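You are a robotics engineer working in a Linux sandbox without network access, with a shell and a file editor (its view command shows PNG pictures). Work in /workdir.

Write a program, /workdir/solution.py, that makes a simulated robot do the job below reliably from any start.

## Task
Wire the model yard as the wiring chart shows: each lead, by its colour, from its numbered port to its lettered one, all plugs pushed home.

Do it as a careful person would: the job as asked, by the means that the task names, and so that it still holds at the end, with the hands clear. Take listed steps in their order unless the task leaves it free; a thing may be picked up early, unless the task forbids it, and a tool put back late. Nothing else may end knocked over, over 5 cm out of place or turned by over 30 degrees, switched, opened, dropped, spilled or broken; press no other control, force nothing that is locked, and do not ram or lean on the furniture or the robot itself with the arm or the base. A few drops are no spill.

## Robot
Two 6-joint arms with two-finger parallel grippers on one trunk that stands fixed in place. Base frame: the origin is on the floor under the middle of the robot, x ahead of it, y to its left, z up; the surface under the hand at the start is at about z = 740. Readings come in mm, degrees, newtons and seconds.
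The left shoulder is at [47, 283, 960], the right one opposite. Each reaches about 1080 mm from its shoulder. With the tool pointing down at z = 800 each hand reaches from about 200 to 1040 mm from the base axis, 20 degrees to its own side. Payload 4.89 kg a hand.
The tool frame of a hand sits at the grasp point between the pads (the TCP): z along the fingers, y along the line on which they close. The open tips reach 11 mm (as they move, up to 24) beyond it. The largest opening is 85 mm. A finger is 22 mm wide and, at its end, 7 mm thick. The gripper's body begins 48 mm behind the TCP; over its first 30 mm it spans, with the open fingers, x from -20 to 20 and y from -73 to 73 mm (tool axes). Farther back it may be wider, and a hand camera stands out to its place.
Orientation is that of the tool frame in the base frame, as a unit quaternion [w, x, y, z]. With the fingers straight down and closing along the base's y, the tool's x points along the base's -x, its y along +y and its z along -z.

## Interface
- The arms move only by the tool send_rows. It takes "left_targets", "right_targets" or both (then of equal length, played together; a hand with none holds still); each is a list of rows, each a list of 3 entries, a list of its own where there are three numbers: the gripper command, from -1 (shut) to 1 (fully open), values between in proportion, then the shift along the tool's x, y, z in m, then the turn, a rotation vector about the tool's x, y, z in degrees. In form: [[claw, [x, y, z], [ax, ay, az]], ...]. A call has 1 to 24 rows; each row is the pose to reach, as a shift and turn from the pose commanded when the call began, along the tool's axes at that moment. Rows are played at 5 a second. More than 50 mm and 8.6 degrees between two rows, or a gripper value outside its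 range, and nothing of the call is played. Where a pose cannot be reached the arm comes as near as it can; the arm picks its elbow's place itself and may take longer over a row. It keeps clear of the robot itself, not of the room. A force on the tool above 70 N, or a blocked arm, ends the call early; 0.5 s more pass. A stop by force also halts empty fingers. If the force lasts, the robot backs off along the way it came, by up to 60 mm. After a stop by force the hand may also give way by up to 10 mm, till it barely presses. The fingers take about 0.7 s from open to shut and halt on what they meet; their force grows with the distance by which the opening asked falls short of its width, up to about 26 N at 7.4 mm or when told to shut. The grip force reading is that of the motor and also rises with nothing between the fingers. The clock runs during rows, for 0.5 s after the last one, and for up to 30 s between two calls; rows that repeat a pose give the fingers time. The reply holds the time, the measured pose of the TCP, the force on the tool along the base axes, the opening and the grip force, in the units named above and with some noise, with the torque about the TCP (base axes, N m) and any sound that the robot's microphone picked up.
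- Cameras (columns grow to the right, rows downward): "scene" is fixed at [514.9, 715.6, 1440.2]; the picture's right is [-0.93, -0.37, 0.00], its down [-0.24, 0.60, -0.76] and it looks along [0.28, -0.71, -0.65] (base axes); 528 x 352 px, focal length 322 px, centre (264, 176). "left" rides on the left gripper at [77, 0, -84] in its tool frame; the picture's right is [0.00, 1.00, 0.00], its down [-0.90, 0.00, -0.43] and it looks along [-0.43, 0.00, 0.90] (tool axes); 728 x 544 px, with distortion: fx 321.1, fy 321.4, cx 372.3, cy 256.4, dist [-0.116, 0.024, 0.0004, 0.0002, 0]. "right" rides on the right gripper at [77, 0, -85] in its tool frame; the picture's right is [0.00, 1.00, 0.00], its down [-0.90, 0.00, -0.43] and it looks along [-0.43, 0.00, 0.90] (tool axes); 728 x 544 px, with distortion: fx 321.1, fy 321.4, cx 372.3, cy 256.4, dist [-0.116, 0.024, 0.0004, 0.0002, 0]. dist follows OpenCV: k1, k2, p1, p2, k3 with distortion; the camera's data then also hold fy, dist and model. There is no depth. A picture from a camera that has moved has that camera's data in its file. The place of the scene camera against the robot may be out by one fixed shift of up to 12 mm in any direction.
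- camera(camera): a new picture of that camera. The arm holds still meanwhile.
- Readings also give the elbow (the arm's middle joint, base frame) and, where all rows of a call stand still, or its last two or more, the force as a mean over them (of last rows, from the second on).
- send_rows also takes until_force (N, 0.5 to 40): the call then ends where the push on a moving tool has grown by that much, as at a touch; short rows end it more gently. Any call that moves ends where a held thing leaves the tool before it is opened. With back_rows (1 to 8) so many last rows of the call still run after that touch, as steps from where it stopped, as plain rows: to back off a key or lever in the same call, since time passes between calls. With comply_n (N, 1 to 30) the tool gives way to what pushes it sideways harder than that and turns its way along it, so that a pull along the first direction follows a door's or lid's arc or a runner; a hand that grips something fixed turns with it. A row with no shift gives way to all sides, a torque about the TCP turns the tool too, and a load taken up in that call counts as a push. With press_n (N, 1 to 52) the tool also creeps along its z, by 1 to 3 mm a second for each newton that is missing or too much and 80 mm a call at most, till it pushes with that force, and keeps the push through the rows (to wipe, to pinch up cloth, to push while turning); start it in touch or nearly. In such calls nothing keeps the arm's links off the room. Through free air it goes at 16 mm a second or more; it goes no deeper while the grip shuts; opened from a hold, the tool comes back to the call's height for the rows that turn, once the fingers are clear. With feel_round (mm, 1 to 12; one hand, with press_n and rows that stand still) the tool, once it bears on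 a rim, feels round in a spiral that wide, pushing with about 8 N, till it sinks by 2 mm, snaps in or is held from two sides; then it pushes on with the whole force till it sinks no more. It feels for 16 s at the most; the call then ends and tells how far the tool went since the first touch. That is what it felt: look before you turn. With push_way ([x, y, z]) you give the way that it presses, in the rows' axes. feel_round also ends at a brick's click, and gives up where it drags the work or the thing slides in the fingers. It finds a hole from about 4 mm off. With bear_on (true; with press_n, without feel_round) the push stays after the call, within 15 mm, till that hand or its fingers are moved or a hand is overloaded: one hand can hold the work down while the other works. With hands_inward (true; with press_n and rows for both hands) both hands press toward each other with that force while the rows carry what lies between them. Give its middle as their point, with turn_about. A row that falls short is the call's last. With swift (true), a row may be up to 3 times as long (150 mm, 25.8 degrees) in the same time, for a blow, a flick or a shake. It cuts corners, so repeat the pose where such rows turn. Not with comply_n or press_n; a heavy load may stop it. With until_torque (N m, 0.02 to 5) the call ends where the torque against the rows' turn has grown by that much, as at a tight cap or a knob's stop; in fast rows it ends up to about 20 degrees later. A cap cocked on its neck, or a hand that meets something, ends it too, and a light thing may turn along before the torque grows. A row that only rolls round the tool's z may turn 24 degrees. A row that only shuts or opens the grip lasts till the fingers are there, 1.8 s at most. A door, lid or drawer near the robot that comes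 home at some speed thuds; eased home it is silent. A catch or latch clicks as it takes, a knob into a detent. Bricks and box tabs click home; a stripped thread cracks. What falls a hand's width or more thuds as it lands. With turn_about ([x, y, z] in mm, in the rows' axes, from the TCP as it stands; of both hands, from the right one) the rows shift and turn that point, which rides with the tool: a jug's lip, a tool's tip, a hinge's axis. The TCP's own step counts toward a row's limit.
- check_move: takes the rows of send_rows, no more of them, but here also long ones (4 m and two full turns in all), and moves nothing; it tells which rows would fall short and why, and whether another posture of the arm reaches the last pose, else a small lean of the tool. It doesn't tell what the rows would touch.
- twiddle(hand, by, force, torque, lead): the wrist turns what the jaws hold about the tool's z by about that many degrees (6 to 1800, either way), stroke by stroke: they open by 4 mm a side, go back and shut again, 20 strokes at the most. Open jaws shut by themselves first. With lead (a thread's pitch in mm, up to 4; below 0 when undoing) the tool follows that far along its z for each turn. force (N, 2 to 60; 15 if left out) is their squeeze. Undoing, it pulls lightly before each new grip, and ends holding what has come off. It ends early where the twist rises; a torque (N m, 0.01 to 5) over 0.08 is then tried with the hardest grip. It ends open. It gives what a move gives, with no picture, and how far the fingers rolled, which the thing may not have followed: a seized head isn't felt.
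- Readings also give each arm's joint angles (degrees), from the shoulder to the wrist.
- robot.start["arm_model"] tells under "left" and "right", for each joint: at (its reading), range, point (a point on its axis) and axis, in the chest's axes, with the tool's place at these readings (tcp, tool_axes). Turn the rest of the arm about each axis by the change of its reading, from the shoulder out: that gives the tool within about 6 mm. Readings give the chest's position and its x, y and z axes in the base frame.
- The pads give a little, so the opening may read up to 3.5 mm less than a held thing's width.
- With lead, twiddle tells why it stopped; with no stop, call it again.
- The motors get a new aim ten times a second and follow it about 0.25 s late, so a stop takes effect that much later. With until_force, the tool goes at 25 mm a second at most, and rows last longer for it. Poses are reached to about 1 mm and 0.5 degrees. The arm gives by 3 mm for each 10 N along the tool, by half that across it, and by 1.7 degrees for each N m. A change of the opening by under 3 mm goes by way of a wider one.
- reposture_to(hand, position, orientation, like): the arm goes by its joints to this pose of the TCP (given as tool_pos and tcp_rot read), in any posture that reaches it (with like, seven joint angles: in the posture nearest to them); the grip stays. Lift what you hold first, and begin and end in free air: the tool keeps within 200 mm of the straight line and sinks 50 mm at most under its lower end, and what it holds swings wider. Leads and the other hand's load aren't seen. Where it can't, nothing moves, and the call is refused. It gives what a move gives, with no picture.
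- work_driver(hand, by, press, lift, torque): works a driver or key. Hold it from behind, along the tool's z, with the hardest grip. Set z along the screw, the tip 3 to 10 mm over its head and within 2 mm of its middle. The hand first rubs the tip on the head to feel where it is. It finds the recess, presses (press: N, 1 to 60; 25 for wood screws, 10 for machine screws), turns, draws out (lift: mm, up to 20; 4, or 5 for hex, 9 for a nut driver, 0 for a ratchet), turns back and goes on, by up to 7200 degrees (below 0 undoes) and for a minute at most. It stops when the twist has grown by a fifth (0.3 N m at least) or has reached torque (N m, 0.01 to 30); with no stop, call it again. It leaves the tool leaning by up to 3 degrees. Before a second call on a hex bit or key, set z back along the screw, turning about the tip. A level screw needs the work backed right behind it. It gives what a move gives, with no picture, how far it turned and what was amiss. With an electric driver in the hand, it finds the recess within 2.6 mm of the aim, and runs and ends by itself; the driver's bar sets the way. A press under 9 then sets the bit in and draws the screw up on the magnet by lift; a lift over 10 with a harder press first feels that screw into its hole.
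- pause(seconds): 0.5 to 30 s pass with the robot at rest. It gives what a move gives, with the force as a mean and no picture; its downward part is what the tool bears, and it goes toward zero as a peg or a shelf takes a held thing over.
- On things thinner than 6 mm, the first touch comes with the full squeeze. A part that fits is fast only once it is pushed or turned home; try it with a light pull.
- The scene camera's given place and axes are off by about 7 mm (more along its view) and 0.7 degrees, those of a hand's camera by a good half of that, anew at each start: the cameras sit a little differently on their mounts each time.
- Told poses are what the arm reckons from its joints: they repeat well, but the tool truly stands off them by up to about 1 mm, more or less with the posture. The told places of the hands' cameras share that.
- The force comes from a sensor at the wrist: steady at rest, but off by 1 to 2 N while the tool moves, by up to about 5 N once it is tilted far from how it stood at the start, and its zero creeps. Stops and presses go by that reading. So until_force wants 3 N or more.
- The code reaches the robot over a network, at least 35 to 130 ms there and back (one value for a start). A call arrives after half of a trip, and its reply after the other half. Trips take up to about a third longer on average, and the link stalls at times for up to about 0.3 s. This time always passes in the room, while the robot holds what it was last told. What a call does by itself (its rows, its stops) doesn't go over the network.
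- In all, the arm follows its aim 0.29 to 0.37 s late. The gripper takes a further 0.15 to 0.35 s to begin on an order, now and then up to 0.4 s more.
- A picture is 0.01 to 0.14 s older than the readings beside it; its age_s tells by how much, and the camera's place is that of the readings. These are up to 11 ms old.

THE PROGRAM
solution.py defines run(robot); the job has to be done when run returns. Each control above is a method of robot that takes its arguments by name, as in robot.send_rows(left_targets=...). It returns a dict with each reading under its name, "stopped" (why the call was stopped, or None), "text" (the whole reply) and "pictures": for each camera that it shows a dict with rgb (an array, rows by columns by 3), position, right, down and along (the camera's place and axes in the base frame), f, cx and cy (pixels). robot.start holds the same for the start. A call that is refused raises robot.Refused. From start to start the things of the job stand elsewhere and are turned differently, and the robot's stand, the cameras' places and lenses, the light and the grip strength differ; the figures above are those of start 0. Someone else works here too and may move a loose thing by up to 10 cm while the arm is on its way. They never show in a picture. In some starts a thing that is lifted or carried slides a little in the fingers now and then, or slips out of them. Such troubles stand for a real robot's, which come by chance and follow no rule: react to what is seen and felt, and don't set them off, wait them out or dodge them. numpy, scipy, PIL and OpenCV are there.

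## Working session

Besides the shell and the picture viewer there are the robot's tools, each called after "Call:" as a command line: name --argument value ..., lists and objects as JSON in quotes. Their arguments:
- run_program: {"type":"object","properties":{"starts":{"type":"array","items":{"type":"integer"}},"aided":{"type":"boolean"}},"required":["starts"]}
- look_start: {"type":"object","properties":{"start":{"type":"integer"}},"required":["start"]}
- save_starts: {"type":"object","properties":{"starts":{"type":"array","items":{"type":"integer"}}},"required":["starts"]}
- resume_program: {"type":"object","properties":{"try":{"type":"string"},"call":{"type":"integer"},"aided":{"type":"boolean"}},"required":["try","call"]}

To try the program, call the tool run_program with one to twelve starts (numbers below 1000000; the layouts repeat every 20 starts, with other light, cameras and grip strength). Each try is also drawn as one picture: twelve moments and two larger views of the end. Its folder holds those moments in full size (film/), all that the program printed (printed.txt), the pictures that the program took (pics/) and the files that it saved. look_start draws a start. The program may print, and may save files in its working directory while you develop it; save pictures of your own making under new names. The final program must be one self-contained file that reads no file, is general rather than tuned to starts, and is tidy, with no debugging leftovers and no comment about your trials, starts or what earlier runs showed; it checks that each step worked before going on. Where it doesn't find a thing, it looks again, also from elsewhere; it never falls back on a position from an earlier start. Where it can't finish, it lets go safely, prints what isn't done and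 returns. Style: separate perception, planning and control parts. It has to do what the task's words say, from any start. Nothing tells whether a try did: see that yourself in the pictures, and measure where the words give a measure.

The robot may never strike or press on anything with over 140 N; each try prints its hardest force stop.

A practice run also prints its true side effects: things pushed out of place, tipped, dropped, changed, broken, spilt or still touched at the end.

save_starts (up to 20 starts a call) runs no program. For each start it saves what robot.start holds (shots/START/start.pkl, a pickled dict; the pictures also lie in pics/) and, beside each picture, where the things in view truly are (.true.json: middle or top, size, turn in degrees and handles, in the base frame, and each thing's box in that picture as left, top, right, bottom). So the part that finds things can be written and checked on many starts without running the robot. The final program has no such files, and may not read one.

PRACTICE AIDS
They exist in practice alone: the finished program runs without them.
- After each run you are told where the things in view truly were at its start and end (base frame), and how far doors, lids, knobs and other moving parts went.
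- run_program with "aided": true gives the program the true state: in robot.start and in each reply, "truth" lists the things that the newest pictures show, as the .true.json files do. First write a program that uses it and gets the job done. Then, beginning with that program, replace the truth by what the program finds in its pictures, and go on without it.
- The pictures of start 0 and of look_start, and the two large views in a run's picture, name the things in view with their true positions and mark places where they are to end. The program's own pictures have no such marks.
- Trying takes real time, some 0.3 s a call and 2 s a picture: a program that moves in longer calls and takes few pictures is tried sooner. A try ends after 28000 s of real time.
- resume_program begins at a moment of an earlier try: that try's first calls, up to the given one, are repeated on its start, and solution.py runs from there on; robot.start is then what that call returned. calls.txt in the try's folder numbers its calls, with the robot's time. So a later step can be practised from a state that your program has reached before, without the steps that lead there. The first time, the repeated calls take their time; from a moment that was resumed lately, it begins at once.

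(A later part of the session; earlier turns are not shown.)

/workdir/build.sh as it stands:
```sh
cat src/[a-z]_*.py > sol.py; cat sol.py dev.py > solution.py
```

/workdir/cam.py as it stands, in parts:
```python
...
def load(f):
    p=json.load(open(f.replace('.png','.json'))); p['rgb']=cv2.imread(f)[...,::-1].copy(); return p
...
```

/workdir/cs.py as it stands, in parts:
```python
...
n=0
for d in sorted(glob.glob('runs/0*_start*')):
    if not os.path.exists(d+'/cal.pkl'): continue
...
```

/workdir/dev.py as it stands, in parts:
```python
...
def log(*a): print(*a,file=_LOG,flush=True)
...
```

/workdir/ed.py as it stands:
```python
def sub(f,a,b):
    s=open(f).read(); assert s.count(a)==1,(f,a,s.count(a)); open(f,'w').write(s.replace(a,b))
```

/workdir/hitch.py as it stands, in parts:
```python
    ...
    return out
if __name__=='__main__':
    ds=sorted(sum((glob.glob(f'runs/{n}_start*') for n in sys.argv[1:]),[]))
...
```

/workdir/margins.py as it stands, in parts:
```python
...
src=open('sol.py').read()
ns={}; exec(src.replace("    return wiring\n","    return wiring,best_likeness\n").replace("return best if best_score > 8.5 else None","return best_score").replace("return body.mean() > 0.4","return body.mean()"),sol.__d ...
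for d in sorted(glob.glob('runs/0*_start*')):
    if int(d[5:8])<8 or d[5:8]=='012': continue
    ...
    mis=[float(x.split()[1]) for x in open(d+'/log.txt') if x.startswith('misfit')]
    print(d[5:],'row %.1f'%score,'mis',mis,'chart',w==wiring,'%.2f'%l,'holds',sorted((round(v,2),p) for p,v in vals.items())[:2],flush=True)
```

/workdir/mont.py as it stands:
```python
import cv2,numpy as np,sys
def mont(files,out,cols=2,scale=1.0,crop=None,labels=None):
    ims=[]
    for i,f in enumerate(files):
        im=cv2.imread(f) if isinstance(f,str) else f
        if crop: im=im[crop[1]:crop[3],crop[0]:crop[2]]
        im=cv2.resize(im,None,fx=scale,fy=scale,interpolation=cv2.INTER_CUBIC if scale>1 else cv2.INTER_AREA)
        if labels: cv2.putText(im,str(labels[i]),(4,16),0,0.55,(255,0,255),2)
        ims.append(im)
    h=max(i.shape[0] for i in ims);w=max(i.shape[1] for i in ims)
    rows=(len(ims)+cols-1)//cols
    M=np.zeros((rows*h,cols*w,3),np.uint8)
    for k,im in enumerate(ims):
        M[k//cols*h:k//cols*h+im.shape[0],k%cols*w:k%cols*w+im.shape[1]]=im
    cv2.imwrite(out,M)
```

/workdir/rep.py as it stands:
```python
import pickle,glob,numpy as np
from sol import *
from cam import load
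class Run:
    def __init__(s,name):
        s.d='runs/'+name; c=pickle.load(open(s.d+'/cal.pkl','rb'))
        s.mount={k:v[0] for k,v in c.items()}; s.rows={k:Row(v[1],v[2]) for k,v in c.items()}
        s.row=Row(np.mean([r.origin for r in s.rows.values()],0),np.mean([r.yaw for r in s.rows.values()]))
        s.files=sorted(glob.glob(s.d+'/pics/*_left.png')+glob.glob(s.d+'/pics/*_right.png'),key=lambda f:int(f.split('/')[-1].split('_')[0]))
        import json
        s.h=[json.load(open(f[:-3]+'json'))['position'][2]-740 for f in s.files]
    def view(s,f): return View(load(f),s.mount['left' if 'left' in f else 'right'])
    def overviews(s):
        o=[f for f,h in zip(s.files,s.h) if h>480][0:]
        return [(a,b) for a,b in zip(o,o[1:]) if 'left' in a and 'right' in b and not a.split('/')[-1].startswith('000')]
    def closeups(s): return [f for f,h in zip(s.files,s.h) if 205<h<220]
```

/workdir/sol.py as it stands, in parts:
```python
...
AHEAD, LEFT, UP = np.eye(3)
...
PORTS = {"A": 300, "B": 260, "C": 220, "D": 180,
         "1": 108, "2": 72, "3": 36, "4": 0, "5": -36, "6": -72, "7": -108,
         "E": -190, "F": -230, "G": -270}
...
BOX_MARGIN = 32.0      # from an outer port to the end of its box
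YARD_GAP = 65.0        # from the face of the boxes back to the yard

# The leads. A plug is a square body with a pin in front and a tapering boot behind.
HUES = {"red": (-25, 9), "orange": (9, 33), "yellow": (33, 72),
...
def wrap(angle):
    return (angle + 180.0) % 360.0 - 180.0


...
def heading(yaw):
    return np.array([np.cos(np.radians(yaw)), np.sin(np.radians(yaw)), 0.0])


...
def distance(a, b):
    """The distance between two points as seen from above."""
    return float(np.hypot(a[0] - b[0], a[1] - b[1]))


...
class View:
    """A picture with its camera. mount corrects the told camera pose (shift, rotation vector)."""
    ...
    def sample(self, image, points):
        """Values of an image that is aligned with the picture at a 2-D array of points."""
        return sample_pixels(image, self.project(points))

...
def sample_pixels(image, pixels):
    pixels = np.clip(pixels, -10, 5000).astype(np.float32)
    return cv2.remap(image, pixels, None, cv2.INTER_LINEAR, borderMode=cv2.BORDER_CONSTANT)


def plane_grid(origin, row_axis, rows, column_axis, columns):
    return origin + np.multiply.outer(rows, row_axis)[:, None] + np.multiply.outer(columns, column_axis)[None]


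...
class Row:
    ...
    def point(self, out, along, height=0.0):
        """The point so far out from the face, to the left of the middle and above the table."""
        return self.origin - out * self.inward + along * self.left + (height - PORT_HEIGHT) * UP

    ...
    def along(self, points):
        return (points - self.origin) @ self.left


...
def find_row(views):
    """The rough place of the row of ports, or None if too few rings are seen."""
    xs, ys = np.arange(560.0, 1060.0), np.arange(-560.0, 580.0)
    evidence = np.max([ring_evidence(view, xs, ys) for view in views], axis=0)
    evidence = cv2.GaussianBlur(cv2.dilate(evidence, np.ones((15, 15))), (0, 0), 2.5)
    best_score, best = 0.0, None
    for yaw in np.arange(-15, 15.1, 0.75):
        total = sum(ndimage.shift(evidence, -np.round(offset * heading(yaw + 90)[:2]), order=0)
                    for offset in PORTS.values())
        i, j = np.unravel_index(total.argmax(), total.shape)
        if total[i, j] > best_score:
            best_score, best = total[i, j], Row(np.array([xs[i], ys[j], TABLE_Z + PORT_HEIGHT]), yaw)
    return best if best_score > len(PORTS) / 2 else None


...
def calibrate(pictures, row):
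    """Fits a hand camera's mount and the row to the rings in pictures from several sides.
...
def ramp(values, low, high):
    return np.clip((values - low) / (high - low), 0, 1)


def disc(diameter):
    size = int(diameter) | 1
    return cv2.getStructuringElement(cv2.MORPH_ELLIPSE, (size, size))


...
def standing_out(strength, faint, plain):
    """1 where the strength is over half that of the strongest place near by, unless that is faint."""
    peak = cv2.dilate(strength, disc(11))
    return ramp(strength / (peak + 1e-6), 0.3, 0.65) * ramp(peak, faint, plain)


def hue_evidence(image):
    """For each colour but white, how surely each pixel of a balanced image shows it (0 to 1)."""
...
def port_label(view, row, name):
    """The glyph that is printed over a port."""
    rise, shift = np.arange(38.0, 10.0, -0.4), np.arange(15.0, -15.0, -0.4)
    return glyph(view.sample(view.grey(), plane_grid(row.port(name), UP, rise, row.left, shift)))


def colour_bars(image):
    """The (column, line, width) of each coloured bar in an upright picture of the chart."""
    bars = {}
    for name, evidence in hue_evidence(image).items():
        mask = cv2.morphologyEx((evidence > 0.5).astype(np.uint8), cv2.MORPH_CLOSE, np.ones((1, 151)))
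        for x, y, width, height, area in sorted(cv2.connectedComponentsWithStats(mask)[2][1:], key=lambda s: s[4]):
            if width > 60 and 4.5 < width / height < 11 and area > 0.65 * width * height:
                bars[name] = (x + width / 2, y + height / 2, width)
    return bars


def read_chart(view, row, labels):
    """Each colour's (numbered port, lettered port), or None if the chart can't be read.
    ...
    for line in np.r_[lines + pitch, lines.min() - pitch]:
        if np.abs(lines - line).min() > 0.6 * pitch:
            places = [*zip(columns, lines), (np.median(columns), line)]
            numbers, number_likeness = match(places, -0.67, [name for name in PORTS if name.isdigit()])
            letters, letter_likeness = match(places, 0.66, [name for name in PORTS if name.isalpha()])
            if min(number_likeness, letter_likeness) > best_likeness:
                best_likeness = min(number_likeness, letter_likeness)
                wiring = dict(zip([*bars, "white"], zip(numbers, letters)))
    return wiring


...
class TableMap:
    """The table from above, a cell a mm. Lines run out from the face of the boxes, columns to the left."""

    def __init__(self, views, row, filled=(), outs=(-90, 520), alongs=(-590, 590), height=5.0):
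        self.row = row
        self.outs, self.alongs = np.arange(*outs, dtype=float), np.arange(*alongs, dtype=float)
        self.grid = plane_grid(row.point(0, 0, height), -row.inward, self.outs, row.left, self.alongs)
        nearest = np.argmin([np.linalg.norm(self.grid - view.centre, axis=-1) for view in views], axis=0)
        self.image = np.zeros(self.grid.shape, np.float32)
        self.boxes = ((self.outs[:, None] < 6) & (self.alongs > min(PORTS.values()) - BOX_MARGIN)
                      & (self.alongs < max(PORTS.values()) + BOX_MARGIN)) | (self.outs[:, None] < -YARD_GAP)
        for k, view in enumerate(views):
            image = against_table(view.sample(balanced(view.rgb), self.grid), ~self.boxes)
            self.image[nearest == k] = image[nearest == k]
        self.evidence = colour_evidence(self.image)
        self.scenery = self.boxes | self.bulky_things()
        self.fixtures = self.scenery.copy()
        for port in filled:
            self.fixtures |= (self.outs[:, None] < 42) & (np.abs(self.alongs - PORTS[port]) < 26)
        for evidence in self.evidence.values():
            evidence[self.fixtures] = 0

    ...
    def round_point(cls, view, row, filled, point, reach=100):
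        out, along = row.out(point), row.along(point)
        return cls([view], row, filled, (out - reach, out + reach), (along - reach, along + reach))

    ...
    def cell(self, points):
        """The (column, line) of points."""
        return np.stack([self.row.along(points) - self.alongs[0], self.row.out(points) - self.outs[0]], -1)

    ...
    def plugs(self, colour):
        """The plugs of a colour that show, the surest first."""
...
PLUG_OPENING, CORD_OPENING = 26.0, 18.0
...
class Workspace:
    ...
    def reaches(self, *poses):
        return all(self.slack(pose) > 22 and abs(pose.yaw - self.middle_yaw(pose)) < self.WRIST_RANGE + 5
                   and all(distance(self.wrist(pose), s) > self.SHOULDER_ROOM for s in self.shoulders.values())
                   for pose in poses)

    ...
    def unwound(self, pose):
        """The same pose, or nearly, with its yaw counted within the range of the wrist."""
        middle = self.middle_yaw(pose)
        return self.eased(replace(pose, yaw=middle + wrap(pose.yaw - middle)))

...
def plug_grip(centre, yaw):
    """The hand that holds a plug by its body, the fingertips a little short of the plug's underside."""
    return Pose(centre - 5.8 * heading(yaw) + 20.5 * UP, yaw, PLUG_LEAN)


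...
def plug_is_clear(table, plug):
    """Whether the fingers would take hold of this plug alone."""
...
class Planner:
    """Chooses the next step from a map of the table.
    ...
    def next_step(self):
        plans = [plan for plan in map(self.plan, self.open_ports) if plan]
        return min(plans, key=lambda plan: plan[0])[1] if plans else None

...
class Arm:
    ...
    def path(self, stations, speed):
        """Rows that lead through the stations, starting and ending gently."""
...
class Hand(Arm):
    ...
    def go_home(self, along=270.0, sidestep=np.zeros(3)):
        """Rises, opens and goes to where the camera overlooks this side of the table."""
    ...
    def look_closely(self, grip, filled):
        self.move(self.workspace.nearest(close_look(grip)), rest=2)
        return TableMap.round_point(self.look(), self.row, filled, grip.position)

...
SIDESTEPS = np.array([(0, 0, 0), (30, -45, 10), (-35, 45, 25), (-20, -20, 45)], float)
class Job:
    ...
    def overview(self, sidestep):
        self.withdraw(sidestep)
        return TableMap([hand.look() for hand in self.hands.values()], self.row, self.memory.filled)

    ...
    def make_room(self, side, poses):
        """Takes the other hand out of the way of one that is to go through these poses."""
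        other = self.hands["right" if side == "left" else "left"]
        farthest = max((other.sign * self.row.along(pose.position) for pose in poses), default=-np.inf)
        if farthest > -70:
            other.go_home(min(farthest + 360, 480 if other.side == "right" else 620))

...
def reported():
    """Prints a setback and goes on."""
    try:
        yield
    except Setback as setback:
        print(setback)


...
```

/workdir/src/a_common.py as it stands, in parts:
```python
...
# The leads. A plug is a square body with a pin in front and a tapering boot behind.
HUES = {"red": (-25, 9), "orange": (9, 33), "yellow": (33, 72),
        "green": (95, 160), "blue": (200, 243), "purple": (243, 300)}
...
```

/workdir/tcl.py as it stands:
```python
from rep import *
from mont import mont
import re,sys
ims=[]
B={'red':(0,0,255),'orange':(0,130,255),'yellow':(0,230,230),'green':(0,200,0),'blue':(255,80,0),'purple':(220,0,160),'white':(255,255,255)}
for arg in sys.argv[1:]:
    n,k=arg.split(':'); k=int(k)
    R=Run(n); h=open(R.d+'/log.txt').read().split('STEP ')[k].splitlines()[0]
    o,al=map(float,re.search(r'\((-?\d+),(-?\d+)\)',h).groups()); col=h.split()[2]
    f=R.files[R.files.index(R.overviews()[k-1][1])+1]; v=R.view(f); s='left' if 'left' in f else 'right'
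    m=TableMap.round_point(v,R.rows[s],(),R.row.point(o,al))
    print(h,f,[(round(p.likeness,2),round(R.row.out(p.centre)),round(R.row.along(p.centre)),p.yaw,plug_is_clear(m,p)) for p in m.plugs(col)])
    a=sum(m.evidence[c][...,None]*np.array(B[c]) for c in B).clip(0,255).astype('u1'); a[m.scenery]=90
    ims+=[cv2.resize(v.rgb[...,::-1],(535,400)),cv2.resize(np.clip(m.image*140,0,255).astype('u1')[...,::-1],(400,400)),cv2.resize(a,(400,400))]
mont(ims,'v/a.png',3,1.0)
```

```bash
cd /workdir && python - <<'E'
from ed import sub
sub('src/d_chart.py','''    bars = {}
    for name, evidence in hue_evidence(image).items():
        mask = cv2.morphologyEx((evidence > 0.5).astype(np.uint8), cv2.MORPH_CLOSE, np.ones((1, 151)))
''','''    bars, saturated = {}, image.min(2) < 0.5 * image.max(2)
    for name, evidence in hue_evidence(image).items():
        mask = cv2.morphologyEx(((evidence > 0.5) & saturated).astype(np.uint8), cv2.MORPH_CLOSE, np.ones((1, 151)))
''')
E
sh build.sh; cat > sv.py <<'E'
"""replays the survey on the recorded pictures of runs: sv.py RUN..."""
import sys,glob,json,numpy as np
import sol
from cam import load
wiring={'red': ('1', 'B'), 'orange': ('7', 'G'), 'yellow': ('3', 'D'), 'green': ('4', 'C'), 'blue': ('2', 'A'), 'purple': ('6', 'E'), 'white': ('5', 'F')}
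src=open('sol.py').read()
exec(src.replace("    return wiring\n","    return wiring,best_likeness\n").replace("return best if best_score > len(PORTS) / 2 else None","return best,best_score"),sol.__dict__)
def files(d): return sorted([f for f in glob.glob(d+'/pics/*_left.png')+glob.glob(d+'/pics/*_right.png') if not f.split('/')[-1].startswith('000')],key=lambda f:int(f.split('/')[-1].split('_')[0]))
def survey(F):
    row,score=sol.find_row([sol.View(load(f)) for f in F[:2]])
    labels={};mis=[]
    for sg,fs in((1,F[2:8]),(-1,F[8:14])):
        P=[load(f) for f in fs]; mount,r,m=sol.calibrate(P,row); mis.append(round(m,2))
        labels.update({n:sol.port_label(sol.View(P[-1],mount),r,n) for n,a in sol.PORTS.items() if sg*a>=0})
    res=sol.read_chart(sol.View(load(F[14]),mount),r,labels)
    return score,mis,res
if __name__=='__main__':
  for a in sys.argv[1:]:
    for d in sorted(glob.glob('runs/'+a)):
        F=files(d)
        ends=[k for k,f in enumerate(F) if json.load(open(f[:-3]+'json'))['along'][2]>0.1]
        for k in ends:
            if k<14: continue
            score,mis,res=survey(F[k-14:k+1])
            print(d[5:],'row %.1f'%score,'mis',mis,'chart',res and (res[0]==wiring,round(res[1],2)),flush=True)
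E
python sv.py '025_*'
```

```text
025_start180 row 14.0 mis [np.float64(0.22), np.float64(0.15)] chart (True, np.float32(0.97))
025_start185 row 12.0 mis [np.float64(0.19), np.float64(0.16)] chart (True, np.float32(0.93))
025_start187 row 13.9 mis [np.float64(0.15), np.float64(0.1)] chart (True, np.float32(0.98))
025_start190 row 14.0 mis [np.float64(0.16), np.float64(0.14)] chart (True, np.float32(0.97))
025_start191 row 11.0 mis [np.float64(0.18), np.float64(0.19)] chart (True, np.float32(0.94))
025_start193 row 13.8 mis [np.float64(0.14), np.float64(0.31)] chart (True, np.float32(0.95))
025_start197 row 13.9 mis [np.float64(0.2), np.float64(0.16)] chart (True, np.float32(0.97))
025_start197 row 14.0 mis [np.float64(0.19), np.float64(0.17)] chart (True, np.float32(0.98))
025_start197 row 13.9 mis [np.float64(0.11), np.float64(0.1)] chart (True, np.float32(0.97))
025_start197 row 14.0 mis [np.float64(0.16), np.float64(0.14)] chart (True, np.float32(0.98))
025_start198 row 14.0 mis [np.float64(0.18), np.float64(0.18)] chart (True, np.float32(0.97))
```

```bash
cd /workdir && (python sv.py '0[012][0-4]_*' '01[5-9]_*' '00[89]_*' > sv.txt 2>&1 &) ; python tcl.py 025_start198:13 025_start190:14 025_start198:17
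```

```text
13 R orange plug (441,210) y86 c0.0 -> (314,-372) 7 runs/025_start198/pics/343_right.png []
14 R orange plug (312,-3) y122 c0.0 -> 7 runs/025_start190/pics/384_right.png []
17 R orange plug (471,-135) y-76 c0.0 -> (314,-6) G runs/025_start198/pics/410_right.png []
```

View /workdir/v/a.png

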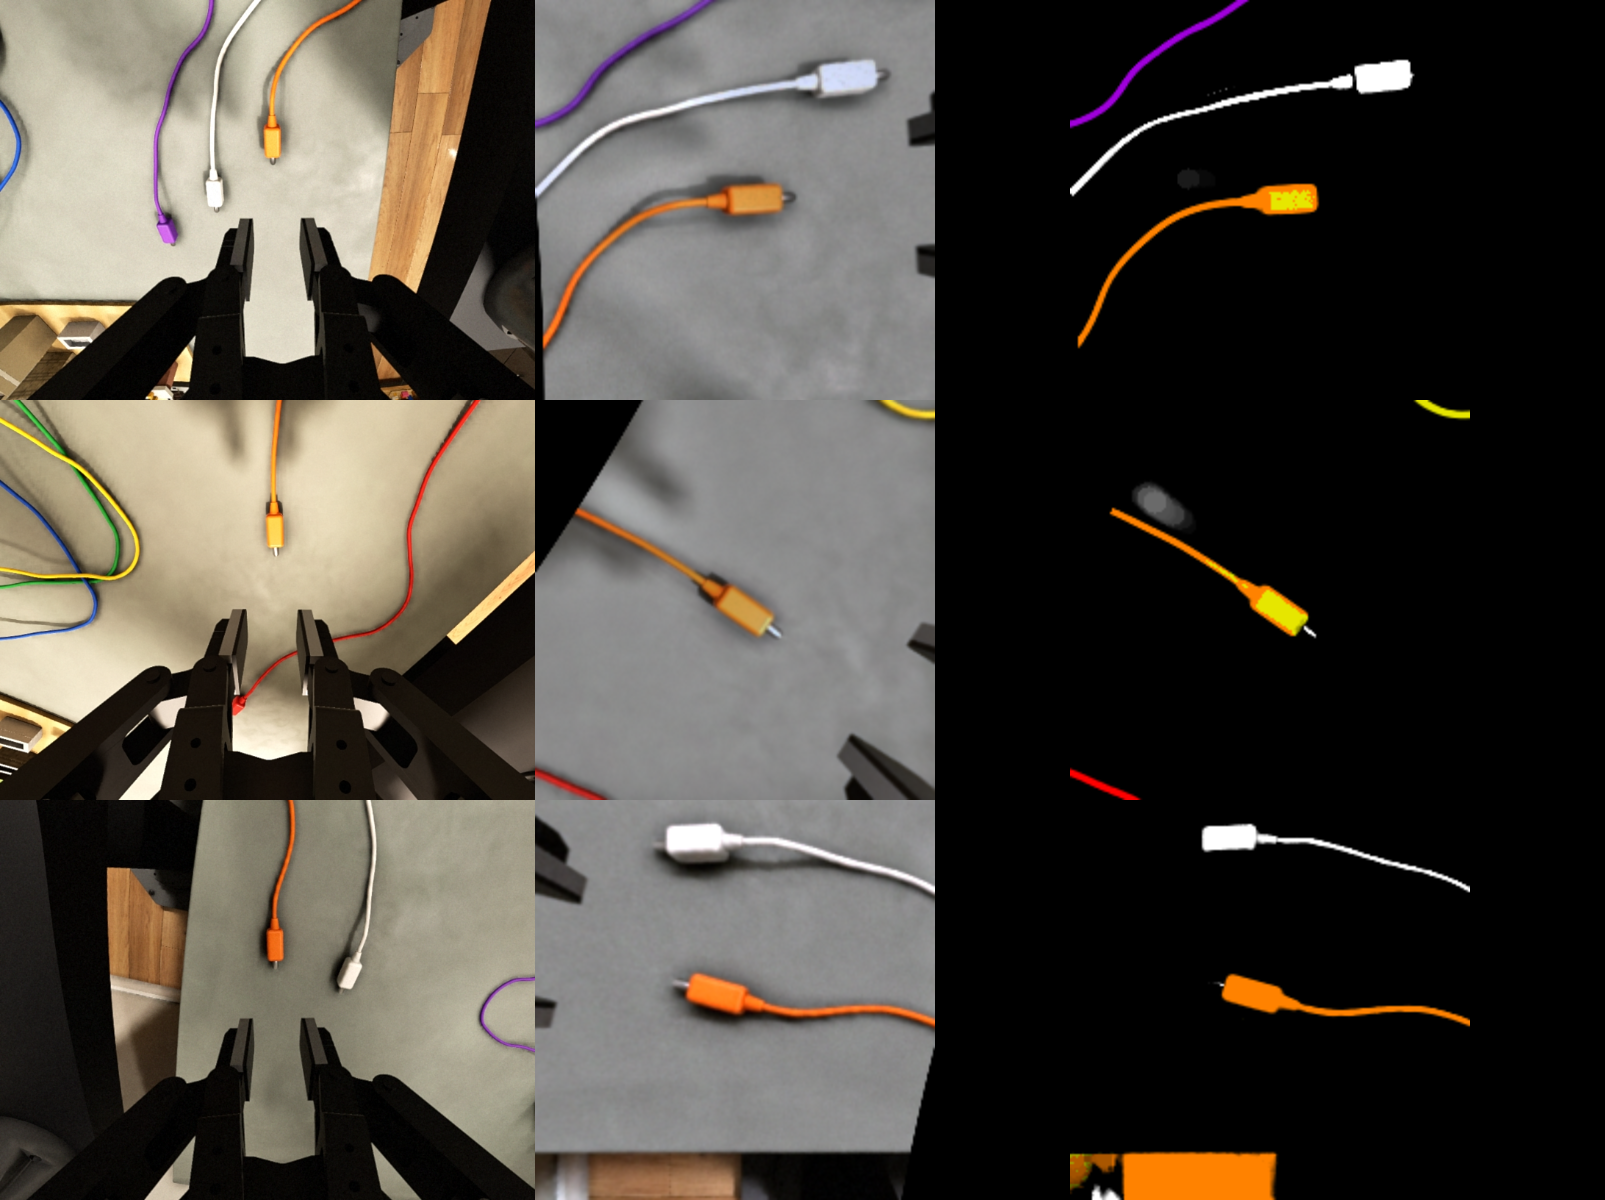

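```bash
cd /workdir && cat > hs.py <<'E'
from rep import *
import os,re,pickle
rec=[]
for d in sorted(glob.glob('runs/0*_start*')):
    if not os.path.exists(d+'/cal.pkl') or int(d[5:8])<8: continue
    try: R=Run(d[5:]); ov=R.overviews()
    except Exception: continue
    steps=open(d+'/log.txt').read().split('STEP ')[1:]
    for k,st in enumerate(steps):
        h=st.splitlines()[0]
        if 'plug' not in h or ' from ' in h or k>=len(ov): continue
        col=h.split()[2]
        if col not in('orange','yellow','red'): continue
        o,al=map(float,re.search(r'\((-?\d+),(-?\d+)\)',h).groups())
        i=R.files.index(ov[k][1])+1
        if i>=len(R.files) or not 200<R.h[i]<225: continue
        f=R.files[i]; v=R.view(f); s='left' if 'left' in f else 'right'
        m=TableMap.round_point(v,R.rows[s],(),R.row.point(o,al),reach=70)
        if col!='red': m.evidence[col]=m.evidence['orange']+m.evidence['yellow']
        ps=[p for p in m.plugs(col) if distance(p.centre,R.row.point(o,al))<20]
        if not ps: print('none',d,h); continue
        p=ps[0]
        a,b=np.arange(-9,10),np.arange(-3,4)
        pts=plane_grid(p.centre*(1,1,0)+(R.rows[s].table+5)*UP,heading(p.yaw),a,heading(p.yaw+90),b)
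        raw=v.sample(v.rgb.astype('f4'),pts).reshape(-1,3); rel=sample_pixels(m.image,m.cell(pts)).reshape(-1,3)
        tab=np.median(v.sample(v.rgb.astype('f4'),m.grid).reshape(-1,3),0)
        rec.append((d[5:],k+1,col,np.median(raw,0),np.median(rel,0),tab))
pickle.dump(rec,open('hs.pkl','wb'))
for c in('red','orange','yellow'):
    r=[x for x in rec if x[2]==c]
    hue=np.array([wrap(cv2.cvtColor(x[4][None,None].astype('f4'),cv2.COLOR_RGB2HSV)[0,0,0]) for x in r])
    o=np.argsort(hue); print(c,len(r),np.percentile(hue,[0,5,50,95,100]).round(1))
    for i in list(o[:4])+list(o[-6:]): print('   ',r[i][0],r[i][1],hue[i].round(1),r[i][3].round(),r[i][4].round(2),r[i][5].round())
E
time python hs.py
```

```text
none runs/015_start171 14 L yellow plug (227,-57) y-60 c0.6 -> (290,326) 3
none runs/015_start171 15 L yellow plug (227,-57) y-60 c0.6 -> (265,301) 3
none runs/015_start171 21 R yellow plug (216,-74) y-58 c1.4 -> (440,-215) (440,209) b0.42
none runs/015_start171 22 R yellow plug (217,-75) y-56 c1.4 -> (440,-215) (440,209) b0.42
none runs/015_start171 29 L yellow plug (231,-52) y-58 c0.5 -> (314,300) 3
none runs/015_start171 30 L yellow plug (217,-76) y-56 c0.5 -> (314,300) 3
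none runs/015_start171 31 L yellow plug (217,-76) y-56 c0.5 -> (314,300) 3
none runs/015_start171 36 R yellow plug (230,-54) y-58 c1.4 -> (425,-215) (425,209) b0.39
none runs/015_start171 37 L yellow plug (217,-74) y-58 c0.5 -> (314,300) 3
none runs/015_start171 38 L yellow plug (217,-74) y-56 c0.5 -> (314,300) 3
none runs/015_start171 43 L yellow plug (233,-49) y-60 c0.5 -> (314,300) 3
none runs/015_start171 44 L yellow plug (217,-75) y-56 c0.5 -> (314,300) 3
none runs/015_start171 45 L yellow plug (218,-73) y-58 c0.5 -> (314,300) 3
none runs/015_start171 50 L yellow plug (230,-53) y-60 c0.5 -> (314,300) 3
none runs/015_start171 51 L yellow plug (216,-76) y-56 c0.5 -> (314,300) 3
none runs/015_start171 52 L yellow plug (216,-76) y-56 c0.5 -> (314,300) 3
none runs/015_start171 57 L yellow plug (216,-76) y-56 c0.5 -> (314,300) 3
none runs/015_start171 58 L yellow plug (216,-76) y-56 c0.5 -> (314,300) 3
red 138 [-1.3  0.5  1.4  2.3  2.9]
    013_start158 11 -1.3 [226. 131. 130.] [1.73 0.86 0.88] [156. 165. 158.]
    015_start160 19 -0.3 [218.  77.  71.] [1.73 0.55 0.55] [152. 152. 137.]
    013_start145 1 -0.0 [198.  62.  57.] [1.94 0.56 0.56] [102. 100.  91.]
    014_start179 9 0.3 [207.  69.  60.] [1.61 0.5  0.5 ] [156. 155. 135.]
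    015_start171 12 2.4 [140.  18.  11.] [2.01 0.26 0.19] [76. 74. 62.]
    009_start105 12 2.4 [135.  14.   7.] [1.67 0.19 0.13] [92. 82. 63.]
    011_start138 18 2.4 [154.  15.   9.] [1.68 0.17 0.11] [96. 92. 82.]
    013_start151 20 2.7 [163.  18.   9.] [1.67 0.19 0.12] [112. 106.  89.]
    025_start185 18 2.8 [202.  37.  24.] [1.41 0.25 0.19] [161. 156. 135.]
    025_start190 20 2.9 [185.  25.  14.] [1.6  0.24 0.17] [127. 108.  86.]
orange 149 [16.7 18.4 22.5 31.3 38. ]
    013_start145 4 16.7 [254. 143.  53.] [2.33 0.92 0.37] [152. 162. 144.]
    009_start113 1 16.8 [248. 116.  39.] [2.48 0.97 0.39] [133. 120.  96.]
    014_start170 24 17.6 [254. 128.  40.] [2.58 1.01 0.36] [133. 126. 108.]
    010_start129 7 17.7 [255. 135.  46.] [2.88 1.16 0.43] [129. 127. 114.]
    025_start190 15 32.9 [255. 204.  81.] [1.62 1.12 0.52] [206. 191. 159.]
    025_start198 13 33.5 [255. 210.  86.] [1.56 1.08 0.48] [210. 202. 181.]
    014_start170 14 33.7 [255. 223. 117.] [1.41 1.02 0.53] [231. 228. 215.]
    015_start162 21 33.9 [255. 234. 147.] [1.58 1.23 0.78] [211. 211. 191.]
    025_start198 14 35.7 [254. 216.  89.] [1.49 1.08 0.48] [216. 208. 186.]
    025_start190 14 38.0 [255. 216.  87.] [1.48 1.13 0.52] [219. 203. 169.]
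yellow 145 [40.2 41.5 46.1 56.5 63.3]
    011_start134 2 40.2 [251. 189.  27.] [2.39 1.7  0.3 ] [141. 120.  95.]
    025_start198 8 40.7 [253. 211.  31.] [2.81 2.01 0.33] [117. 113.  87.]
    015_start160 21 41.2 [255. 236.  86.] [2.41 1.86 0.65] [149. 152. 133.]
    011_start138 8 41.3 [254. 221.  38.] [2.57 1.87 0.34] [144. 143. 125.]
    009_start102 23 57.6 [255. 255.  61.] [1.83 1.77 0.37] [192. 196. 171.]
    015_start178 21 58.1 [255. 255.  58.] [1.55 1.5  0.29] [222. 226. 207.]
    009_start113 16 61.3 [255. 255.  85.] [1.57 1.6  0.47] [213. 211. 183.]
    014_start170 13 61.4 [255. 255.  55.] [1.81 1.85 0.34] [193. 190. 174.]
    025_start185 14 61.4 [223. 220.  83.] [1.5  1.52 0.6 ] [168. 163. 140.]
    025_start193 18 63.3 [255. 255. 112.] [1.67 1.73 0.62] [199. 194. 178.]
real	1m4.202s
user	0m53.398s
sys	0m2.434s
```

```bash
cd /workdir && cat sv.txt | awk '{print}' | sed 's/np.float[0-9]*//g' | sort -k3 -n | head -8; grep -c True sv.txt; grep -vc True sv.txt
python - <<'E'
s=open('hs.py').read()
s=s.replace("rec.append((d[5:],k+1,col,np.median(raw,0),np.median(rel,0),tab))","rec.append((d[5:],k+1,col,np.median(raw,0),np.median(rel,0),tab,m.image,m.cell(plane_grid(p.centre,heading(p.yaw),np.arange(-40,13),heading(p.yaw+90),np.arange(-7,8)))))").replace("print('none',d,h); ","")
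open('hs.py','w').write(s)
E
python hs.py >/dev/null; cat > hs2.py <<'E'
import pickle,numpy as np,cv2
from sol import *
rec=[r for r in pickle.load(open('hs.pkl','rb')) if r[2]!='red']
def ev(image,top,sig,lo=33):
    hue, saturation, value = cv2.split(cv2.cvtColor(image, cv2.COLOR_RGB2HSV))
    chroma = saturation * value * ramp(saturation, 0.12, 0.22) * (1 - ramp(image.min(2), 0.95, 1.1))
    vivid = standing_out(chroma, 0.14, 0.24)
    o=(hue>9)&(hue<lo); y=(hue>=top)&(hue<72); a=(hue>=lo)&(hue<top)
    if top>lo:
        w=cv2.GaussianBlur(vivid*o-vivid*y,(0,0),sig)>0
        o=o|(a&w); y=y|(a&~w)
    return {'orange':vivid*o,'yellow':vivid*y}
for top,sig,lo in((33,1,33),(36,1,36),(38,1,38),(39,1,39),(40,4,33),(42,4,33),(44,4,33),(42,6,33),(42,4,35),(44,4,35),(42,3,33)):
    out=[]
    for c,other in(('orange','yellow'),('yellow','orange')):
        f=[]
        for r in rec:
            if r[2]!=c: continue
            e=ev(r[6],top,sig,lo); g,b=sample_pixels(e[c].astype('f4'),r[7]).sum(),sample_pixels(e[other].astype('f4'),r[7]).sum()
            f.append(b/(g+b))
        out.append(np.sort(f)[::-1][:6].round(2).tolist())
    print(top,sig,lo,out)
E
python hs2.py
```

```text
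011_start135 row 9.7 mis [(0.24), (0.19)] chart (True, (0.97))
010_start123 row 10.9 mis [(0.17), (0.24)] chart (True, (0.98))
011_start134 row 11.5 mis [(0.24), (0.16)] chart (True, (0.93))
011_start131 row 11.9 mis [(0.09), (0.08)] chart (True, (0.97))
010_start122 row 12.0 mis [(0.16), (0.16)] chart (True, (0.95))
010_start129 row 12.0 mis [(0.18), (0.15)] chart (True, (0.96))
011_start138 row 13.0 mis [(0.12), (0.09)] chart (True, (0.96))
011_start132 row 13.5 mis [(0.1), (0.13)] chart (True, (0.95))
13
0
33 1 33 [[0.550000011920929, 0.47999998927116394, 0.4399999976158142, 0.3700000047683716, 0.33000001311302185, 0.20999999344348907], [0.0, 0.0, 0.0, 0.0, 0.0, 0.0]]
36 1 36 [[0.4300000071525574, 0.1599999964237213, 0.03999999910593033, 0.019999999552965164, 0.019999999552965164, 0.0], [0.0, 0.0, 0.0, 0.0, 0.0, 0.0]]
38 1 38 [[0.1899999976158142, 0.009999999776482582, 0.0, 0.0, 0.0, 0.0], [0.019999999552965164, 0.009999999776482582, 0.009999999776482582, 0.0, 0.0, 0.0]]
39 1 39 [[0.019999999552965164, 0.0, 0.0, 0.0, 0.0, 0.0], [0.09000000357627869, 0.05000000074505806, 0.03999999910593033, 0.03999999910593033, 0.029999999329447746, 0.029999999329447746]]
40 4 33 [[0.029999999329447746, 0.0, 0.0, 0.0, 0.0, 0.0], [0.0, 0.0, 0.0, 0.0, 0.0, 0.0]]
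42 4 33 [[0.029999999329447746, 0.0, 0.0, 0.0, 0.0, 0.0], [0.0, 0.0, 0.0, 0.0, 0.0, 0.0]]
44 4 33 [[0.009999999776482582, 0.0, 0.0, 0.0, 0.0, 0.0], [0.0, 0.0, 0.0, 0.0, 0.0, 0.0]]
42 6 33 [[0.009999999776482582, 0.0, 0.0, 0.0, 0.0, 0.0], [0.0, 0.0, 0.0, 0.0, 0.0, 0.0]]
42 4 35 [[0.019999999552965164, 0.0, 0.0, 0.0, 0.0, 0.0], [0.0, 0.0, 0.0, 0.0, 0.0, 0.0]]
44 4 35 [[0.0, 0.0, 0.0, 0.0, 0.0, 0.0], [0.30000001192092896, 0.029999999329447746, 0.009999999776482582, 0.0, 0.0, 0.0]]
42 3 33 [[0.03999999910593033, 0.0, 0.0, 0.0, 0.0, 0.0], [0.0, 0.0, 0.0, 0.0, 0.0, 0.0]]
```

```bash
cd /workdir && python - <<'E'
from ed import sub
s=open('src/d_chart.py').read()
if 'glare' not in s.lower():
    sub('src/d_chart.py','''    vivid = standing_out(chroma, 0.14, 0.24)
    return {name: vivid * (np.abs(wrap(hue - (low + high) / 2)) <= (high - low) / 2)
            for name, (low, high) in HUES.items()}
''','''    vivid = standing_out(chroma, 0.14, 0.24)
    evidence = {name: vivid * (np.abs(wrap(hue - (low + high) / 2)) <= (high - low) / 2)
                for name, (low, high) in HUES.items()}
    # Glare shifts orange towards yellow, so a hue between the two is judged by its surroundings.
    between = vivid * (hue > HUES["orange"][1]) * (hue < HUES["yellow"][0])
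    orange_prevails = cv2.GaussianBlur(evidence["orange"] - evidence["yellow"], (0, 0), 4.0) > 0
    evidence["orange"] += between * orange_prevails
    evidence["yellow"] += between * ~orange_prevails
    return evidence
''')
    sub('src/a_common.py','"yellow": (33, 72)','"yellow": (42, 72)')
E
sh build.sh; python tcl.py 025_start198:13 025_start190:14 025_start190:15 025_start198:17; cat sv.txt | wc -l; grep -vc True sv.txt; pgrep -af sv.py
```

```text
13 R orange plug (441,210) y86 c0.0 -> (314,-372) 7 runs/025_start198/pics/343_right.png [(0.93, 440, 219, np.float64(86.0), np.True_)]
14 R orange plug (312,-3) y122 c0.0 -> 7 runs/025_start190/pics/384_right.png [(0.89, 315, 0, np.float64(124.0), np.True_)]
15 R orange plug (312,-3) y124 c0.0 -> 7 runs/025_start190/pics/392_right.png [(0.92, 316, 1, np.float64(124.0), np.True_)]
17 R orange plug (471,-135) y-76 c0.0 -> (314,-6) G runs/025_start198/pics/410_right.png []
42
0
```

```bash
cd /workdir && cat > t17.py <<'E'
from rep import *
R=Run('025_start198'); v=R.view('runs/025_start198/pics/410_right.png')
m=TableMap.round_point(v,R.rows['right'],(),R.row.point(471,-135))
mass = cv2.GaussianBlur(m.evidence['orange'], (0, 0), 5.0)
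peaks = np.argwhere((mass == cv2.dilate(mass, disc(13))) & (mass > 0.5))
print(len(peaks),[(int(m.outs[i]),int(m.alongs[j]),round(float(mass[i,j]),2)) for i,j in sorted(peaks,key=lambda p:-mass[tuple(p)])[:10]])
E
python t17.py; python - <<'E'
import json,glob
for d in sorted(glob.glob('/workdir/shots/*'),key=lambda d:int(d.split('/')[-1]))[:20]:
    t=json.load(open(glob.glob(d+'/pics/*scene.true.json')[0]))
    if d.endswith('/0'): print(json.dumps(t)[:1200])
E
```

```text
85 [(568, -187, 1.0), (568, -186, 1.0), (568, -185, 1.0), (568, -184, 1.0), (568, -183, 1.0), (568, -182, 1.0), (568, -181, 1.0), (568, -180, 1.0), (568, -179, 1.0), (568, -178, 1.0)]
{"time_s": 0.0, "things": [{"name": "red lead", "centre": [543.0, -116.0, 743.0], "corners": [[457.0, -111.0, 742.0], [462.0, -150.0, 742.0], [650.0, -126.0, 747.0], [641.0, -73.0, 747.0]], "top_z": 747.0, "box": [316, 171, 378, 191]}, {"name": "red plug", "centre": [662.0, -69.0, 747.0], "size": [14.0, 14.0, 46.0], "yaw": -81.0, "tilt": 90, "foot_top_z": [740.0, 754.0], "box": [302, 178, 316, 184]}, {"name": "red plug", "centre": [671.0, -123.0, 747.0], "size": [14.0, 14.0, 46.0], "yaw": -81.0, "tilt": 90, "foot_top_z": [740.0, 754.0], "box": [304, 168, 317, 174]}, {"name": "blue lead", "centre": [563.0, 377.0, 743.0], "corners": [[478.0, 374.0, 742.0], [660.0, 331.0, 747.0], [670.0, 384.0, 747.0], [485.0, 411.0, 742.0]], "top_z": 747.0, "box": [254, 287, 342, 351]}, {"name": "blue plug", "centre": [691.0, 380.0, 747.0], "size": [14.0, 14.0, 46.0], "yaw": -101.0, "tilt": 90, "foot_top_z": [740.0, 754.0], "box": [237, 295, 254, 307]}, {"name": "blue plug", "centre": [681.0, 327.0, 747.0], "size": [14.0, 14.0, 46.0], "yaw": -101.0, "tilt": 90, "foot_top_z": [740.0, 754.0], "box": [250, 277, 267, 289]}, {"name": "yellow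 lead", "centre": [587.0, -269.0, 744.0], "corners": [[504.0, -23
```

```bash
cd /workdir && python - <<'E'
from ed import sub
sub('src/e_leads.py','outs=(-90, 520), alongs','outs=(-90, TABLE_DEPTH), alongs')
sub('src/e_leads.py','''        return cls([view], row, filled, (out - reach, out + reach), (along - reach, along + reach))''','''        return cls([view], row, filled, (out - reach, min(out + reach, TABLE_DEPTH)), (along - reach, along + reach))''')
sub('src/a_common.py','''YARD_GAP = 65.0        # from the face of the boxes back to the yard
''','''YARD_GAP = 65.0        # from the face of the boxes back to the yard
TABLE_DEPTH = 520.0    # from the face of the boxes to just short of the table's near edge
''')
E
sh build.sh; python lint.py sol.py; python tcl.py 025_start198:17; cat fails.py; cat sv.txt | wc -l; grep -vc True sv.txt
```

```text
attrs never read set()
undefined set()
17 R orange plug (471,-135) y-76 c0.0 -> (314,-6) G runs/025_start198/pics/410_right.png [(0.9, 468, -144, np.float64(-76.0), np.True_)]
import glob,re,sys,pickle
import numpy as np
for f in sorted(glob.glob('runs/0[01][0-9]_start*/log.txt')):
    if int(f[5:8])<7: continue
    try: c=pickle.load(open(f[:-7]+'cal.pkl','rb'))
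    except: continue
    T=open(f).read().split('STEP ')[1:]
    for s in T:
        L=s.splitlines()
        rows=[]
        for l in L[1:]:
            m=re.match(r"\s+(\d+) (left|right) [\d.]+ \[(.*?)\] F \[(.*?)\] w ([\d.]+) (\w+)(.*)",l)
            if m and (m[6]=='TOUCH' or 'snap' in m[7]):
                p=np.array(eval(m[3])); o=c[m[2]][1]
                if p[0]>o[0]-45: rows.append((round(p[0]-o[0]+19.8,1),round(p[2]-o[2]-22.8,1),float(m[5]),'S' if 'snap' in m[7] else ''))
            if rows and rows[-1][3]: break
        if len(rows)>1 or "doesn't go" in s: print(f[5:-8],L[0][:60],'|',' '.join(f'{a:+.0f}@{b:+.0f}{d}' for a,b,w,d in rows),'w',rows[0][2] if rows else '', 'FAIL' if "doesn't go" in s else '')
42
0
```

```bash
cd /workdir && cat old/src_lift5/[a-z]_*.py > solold.py && cat > reg.py <<'E'
from rep import *
import solold,sol,os,re,sys
bad=0;n=0
for d in sorted(glob.glob('runs/0*_start*')):
    if not os.path.exists(d+'/cal.pkl') or int(d[5:8])<13: continue
    try: R=Run(d[5:]); ov=R.overviews()
    except Exception: continue
    steps=open(d+'/log.txt').read().split('STEP ')[1:]
    for k,st in enumerate(steps):
        h=st.splitlines()[0]
        if 'plug' not in h or ' from ' in h or k>=len(ov): continue
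        col=h.split()[2]
        o,al=map(float,re.search(r'\((-?\d+),(-?\d+)\)',h).groups())
        if col not in('orange','yellow') and o<420: continue
        i=R.files.index(ov[k][1])+1
        if i>=len(R.files) or not 200<R.h[i]<225: continue
        f=R.files[i]; v=R.view(f); s='left' if 'left' in f else 'right'
        res=[]
        for M in(solold,sol):
            m=M.TableMap.round_point(v,R.rows[s],(),R.row.point(o,al))
            ps=[p for p in m.plugs(col) if distance(p.centre,R.row.point(o,al))<20]
            res.append((ps[0],M.plug_is_clear(m,ps[0])) if ps else None)
        n+=1
        a,b=res
        if (a is None)!=(b is None) or (a and (a[1]!=b[1] or distance(a[0].centre,b[0].centre)>1.5 or abs(wrap(a[0].yaw-b[0].yaw))>4)):
            print(d[5:],h[:40],[r and (round(r[0].likeness,2),bool(r[1])) for r in res],flush=True)
print(n)
E
time python reg.py; cat sv.txt | wc -l; grep -vc True sv.txt
```

```text
014_start170 14 R orange plug (399,423) y88 c0.0 -> ( [None, (0.93, True)]
014_start170 15 R orange plug (399,422) y86 c0.0 -> ( [(0.81, False), (0.93, True)]
015_start162 21 R orange plug (301,-15) y120 c0.0 ->  [None, (0.93, True)]
025_start190 14 R orange plug (312,-3) y122 c0.0 -> 7 [None, (0.89, True)]
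025_start190 15 R orange plug (312,-3) y124 c0.0 -> 7 [(0.82, False), (0.92, True)]
025_start198 13 R orange plug (441,210) y86 c0.0 -> ( [None, (0.93, True)]
025_start198 14 R orange plug (441,210) y86 c0.0 -> ( [None, (0.93, True)]
025_start198 17 R orange plug (471,-135) y-76 c0.0 -> [None, (0.9, True)]
025_start198 18 R orange plug (471,-135) y-76 c0.0 -> [None, (0.9, True)]
191
42
0
real	0m47.914s
user	0m44.252s
sys	0m1.823s
```

```bash
cd /workdir && cp -r src old/src_hue && cat > look_only.py <<'E'

def run(robot):
    import traceback
    try:
        job = Job(robot)
        for k,sidestep in enumerate(SIDESTEPS):
            if job.wiring is None:
                with reported():
                    job.survey(sidestep)
        ok = job.wiring == {'red': ('1', 'B'), 'orange': ('7', 'G'), 'yellow': ('3', 'D'), 'green': ('4', 'C'), 'blue': ('2', 'A'), 'purple': ('6', 'E'), 'white': ('5', 'F')}
        table = job.overview(SIDESTEPS[0])
        pl = Planner(table, job.wiring, {s: h.workspace for s, h in job.hands.items()}, job.memory)
        pl.next_step()
        out = []
        for side, hand in job.hands.items():
            for colour, plugs in pl.free_plugs.items():
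                for plug in plugs[:1]:
                    if (job.row.along(plug.centre) > 0) != (side == 'left'): continue
                    grip = hand.workspace.unwound(plug_grip(plug.centre, plug.yaw))
                    if not hand.workspace.reaches(grip): continue
                    job.make_room(side, [grip])
                    hand.opening = PLUG_OPENING
                    t = hand.look_closely(grip, {})
                    p = min(t.plugs(colour), key=lambda p: distance(p.centre, plug.centre), default=None)
                    good = p is not None and distance(p.centre, plug.centre) < 20 and plug_is_clear(t, p)
                    log('CLOSE', colour, job.row.out(plug.centre), job.row.along(plug.centre), good, p and p.likeness)
                    out.append(colour[0] + ('+' if good else '-'))
            hand.go_home()
        print('chart', ok, 'plugs', ''.join(str(len(v)) for v in pl.plugs.values()), ' '.join(out))
    except Exception:
        print(traceback.format_exc()[-500:])
E
cat sol.py dev.py look_only.py > solution.py; python -c "import ast;ast.parse(open('solution.py').read())"; pkill -f sv.py
```

```text
(no output)
```

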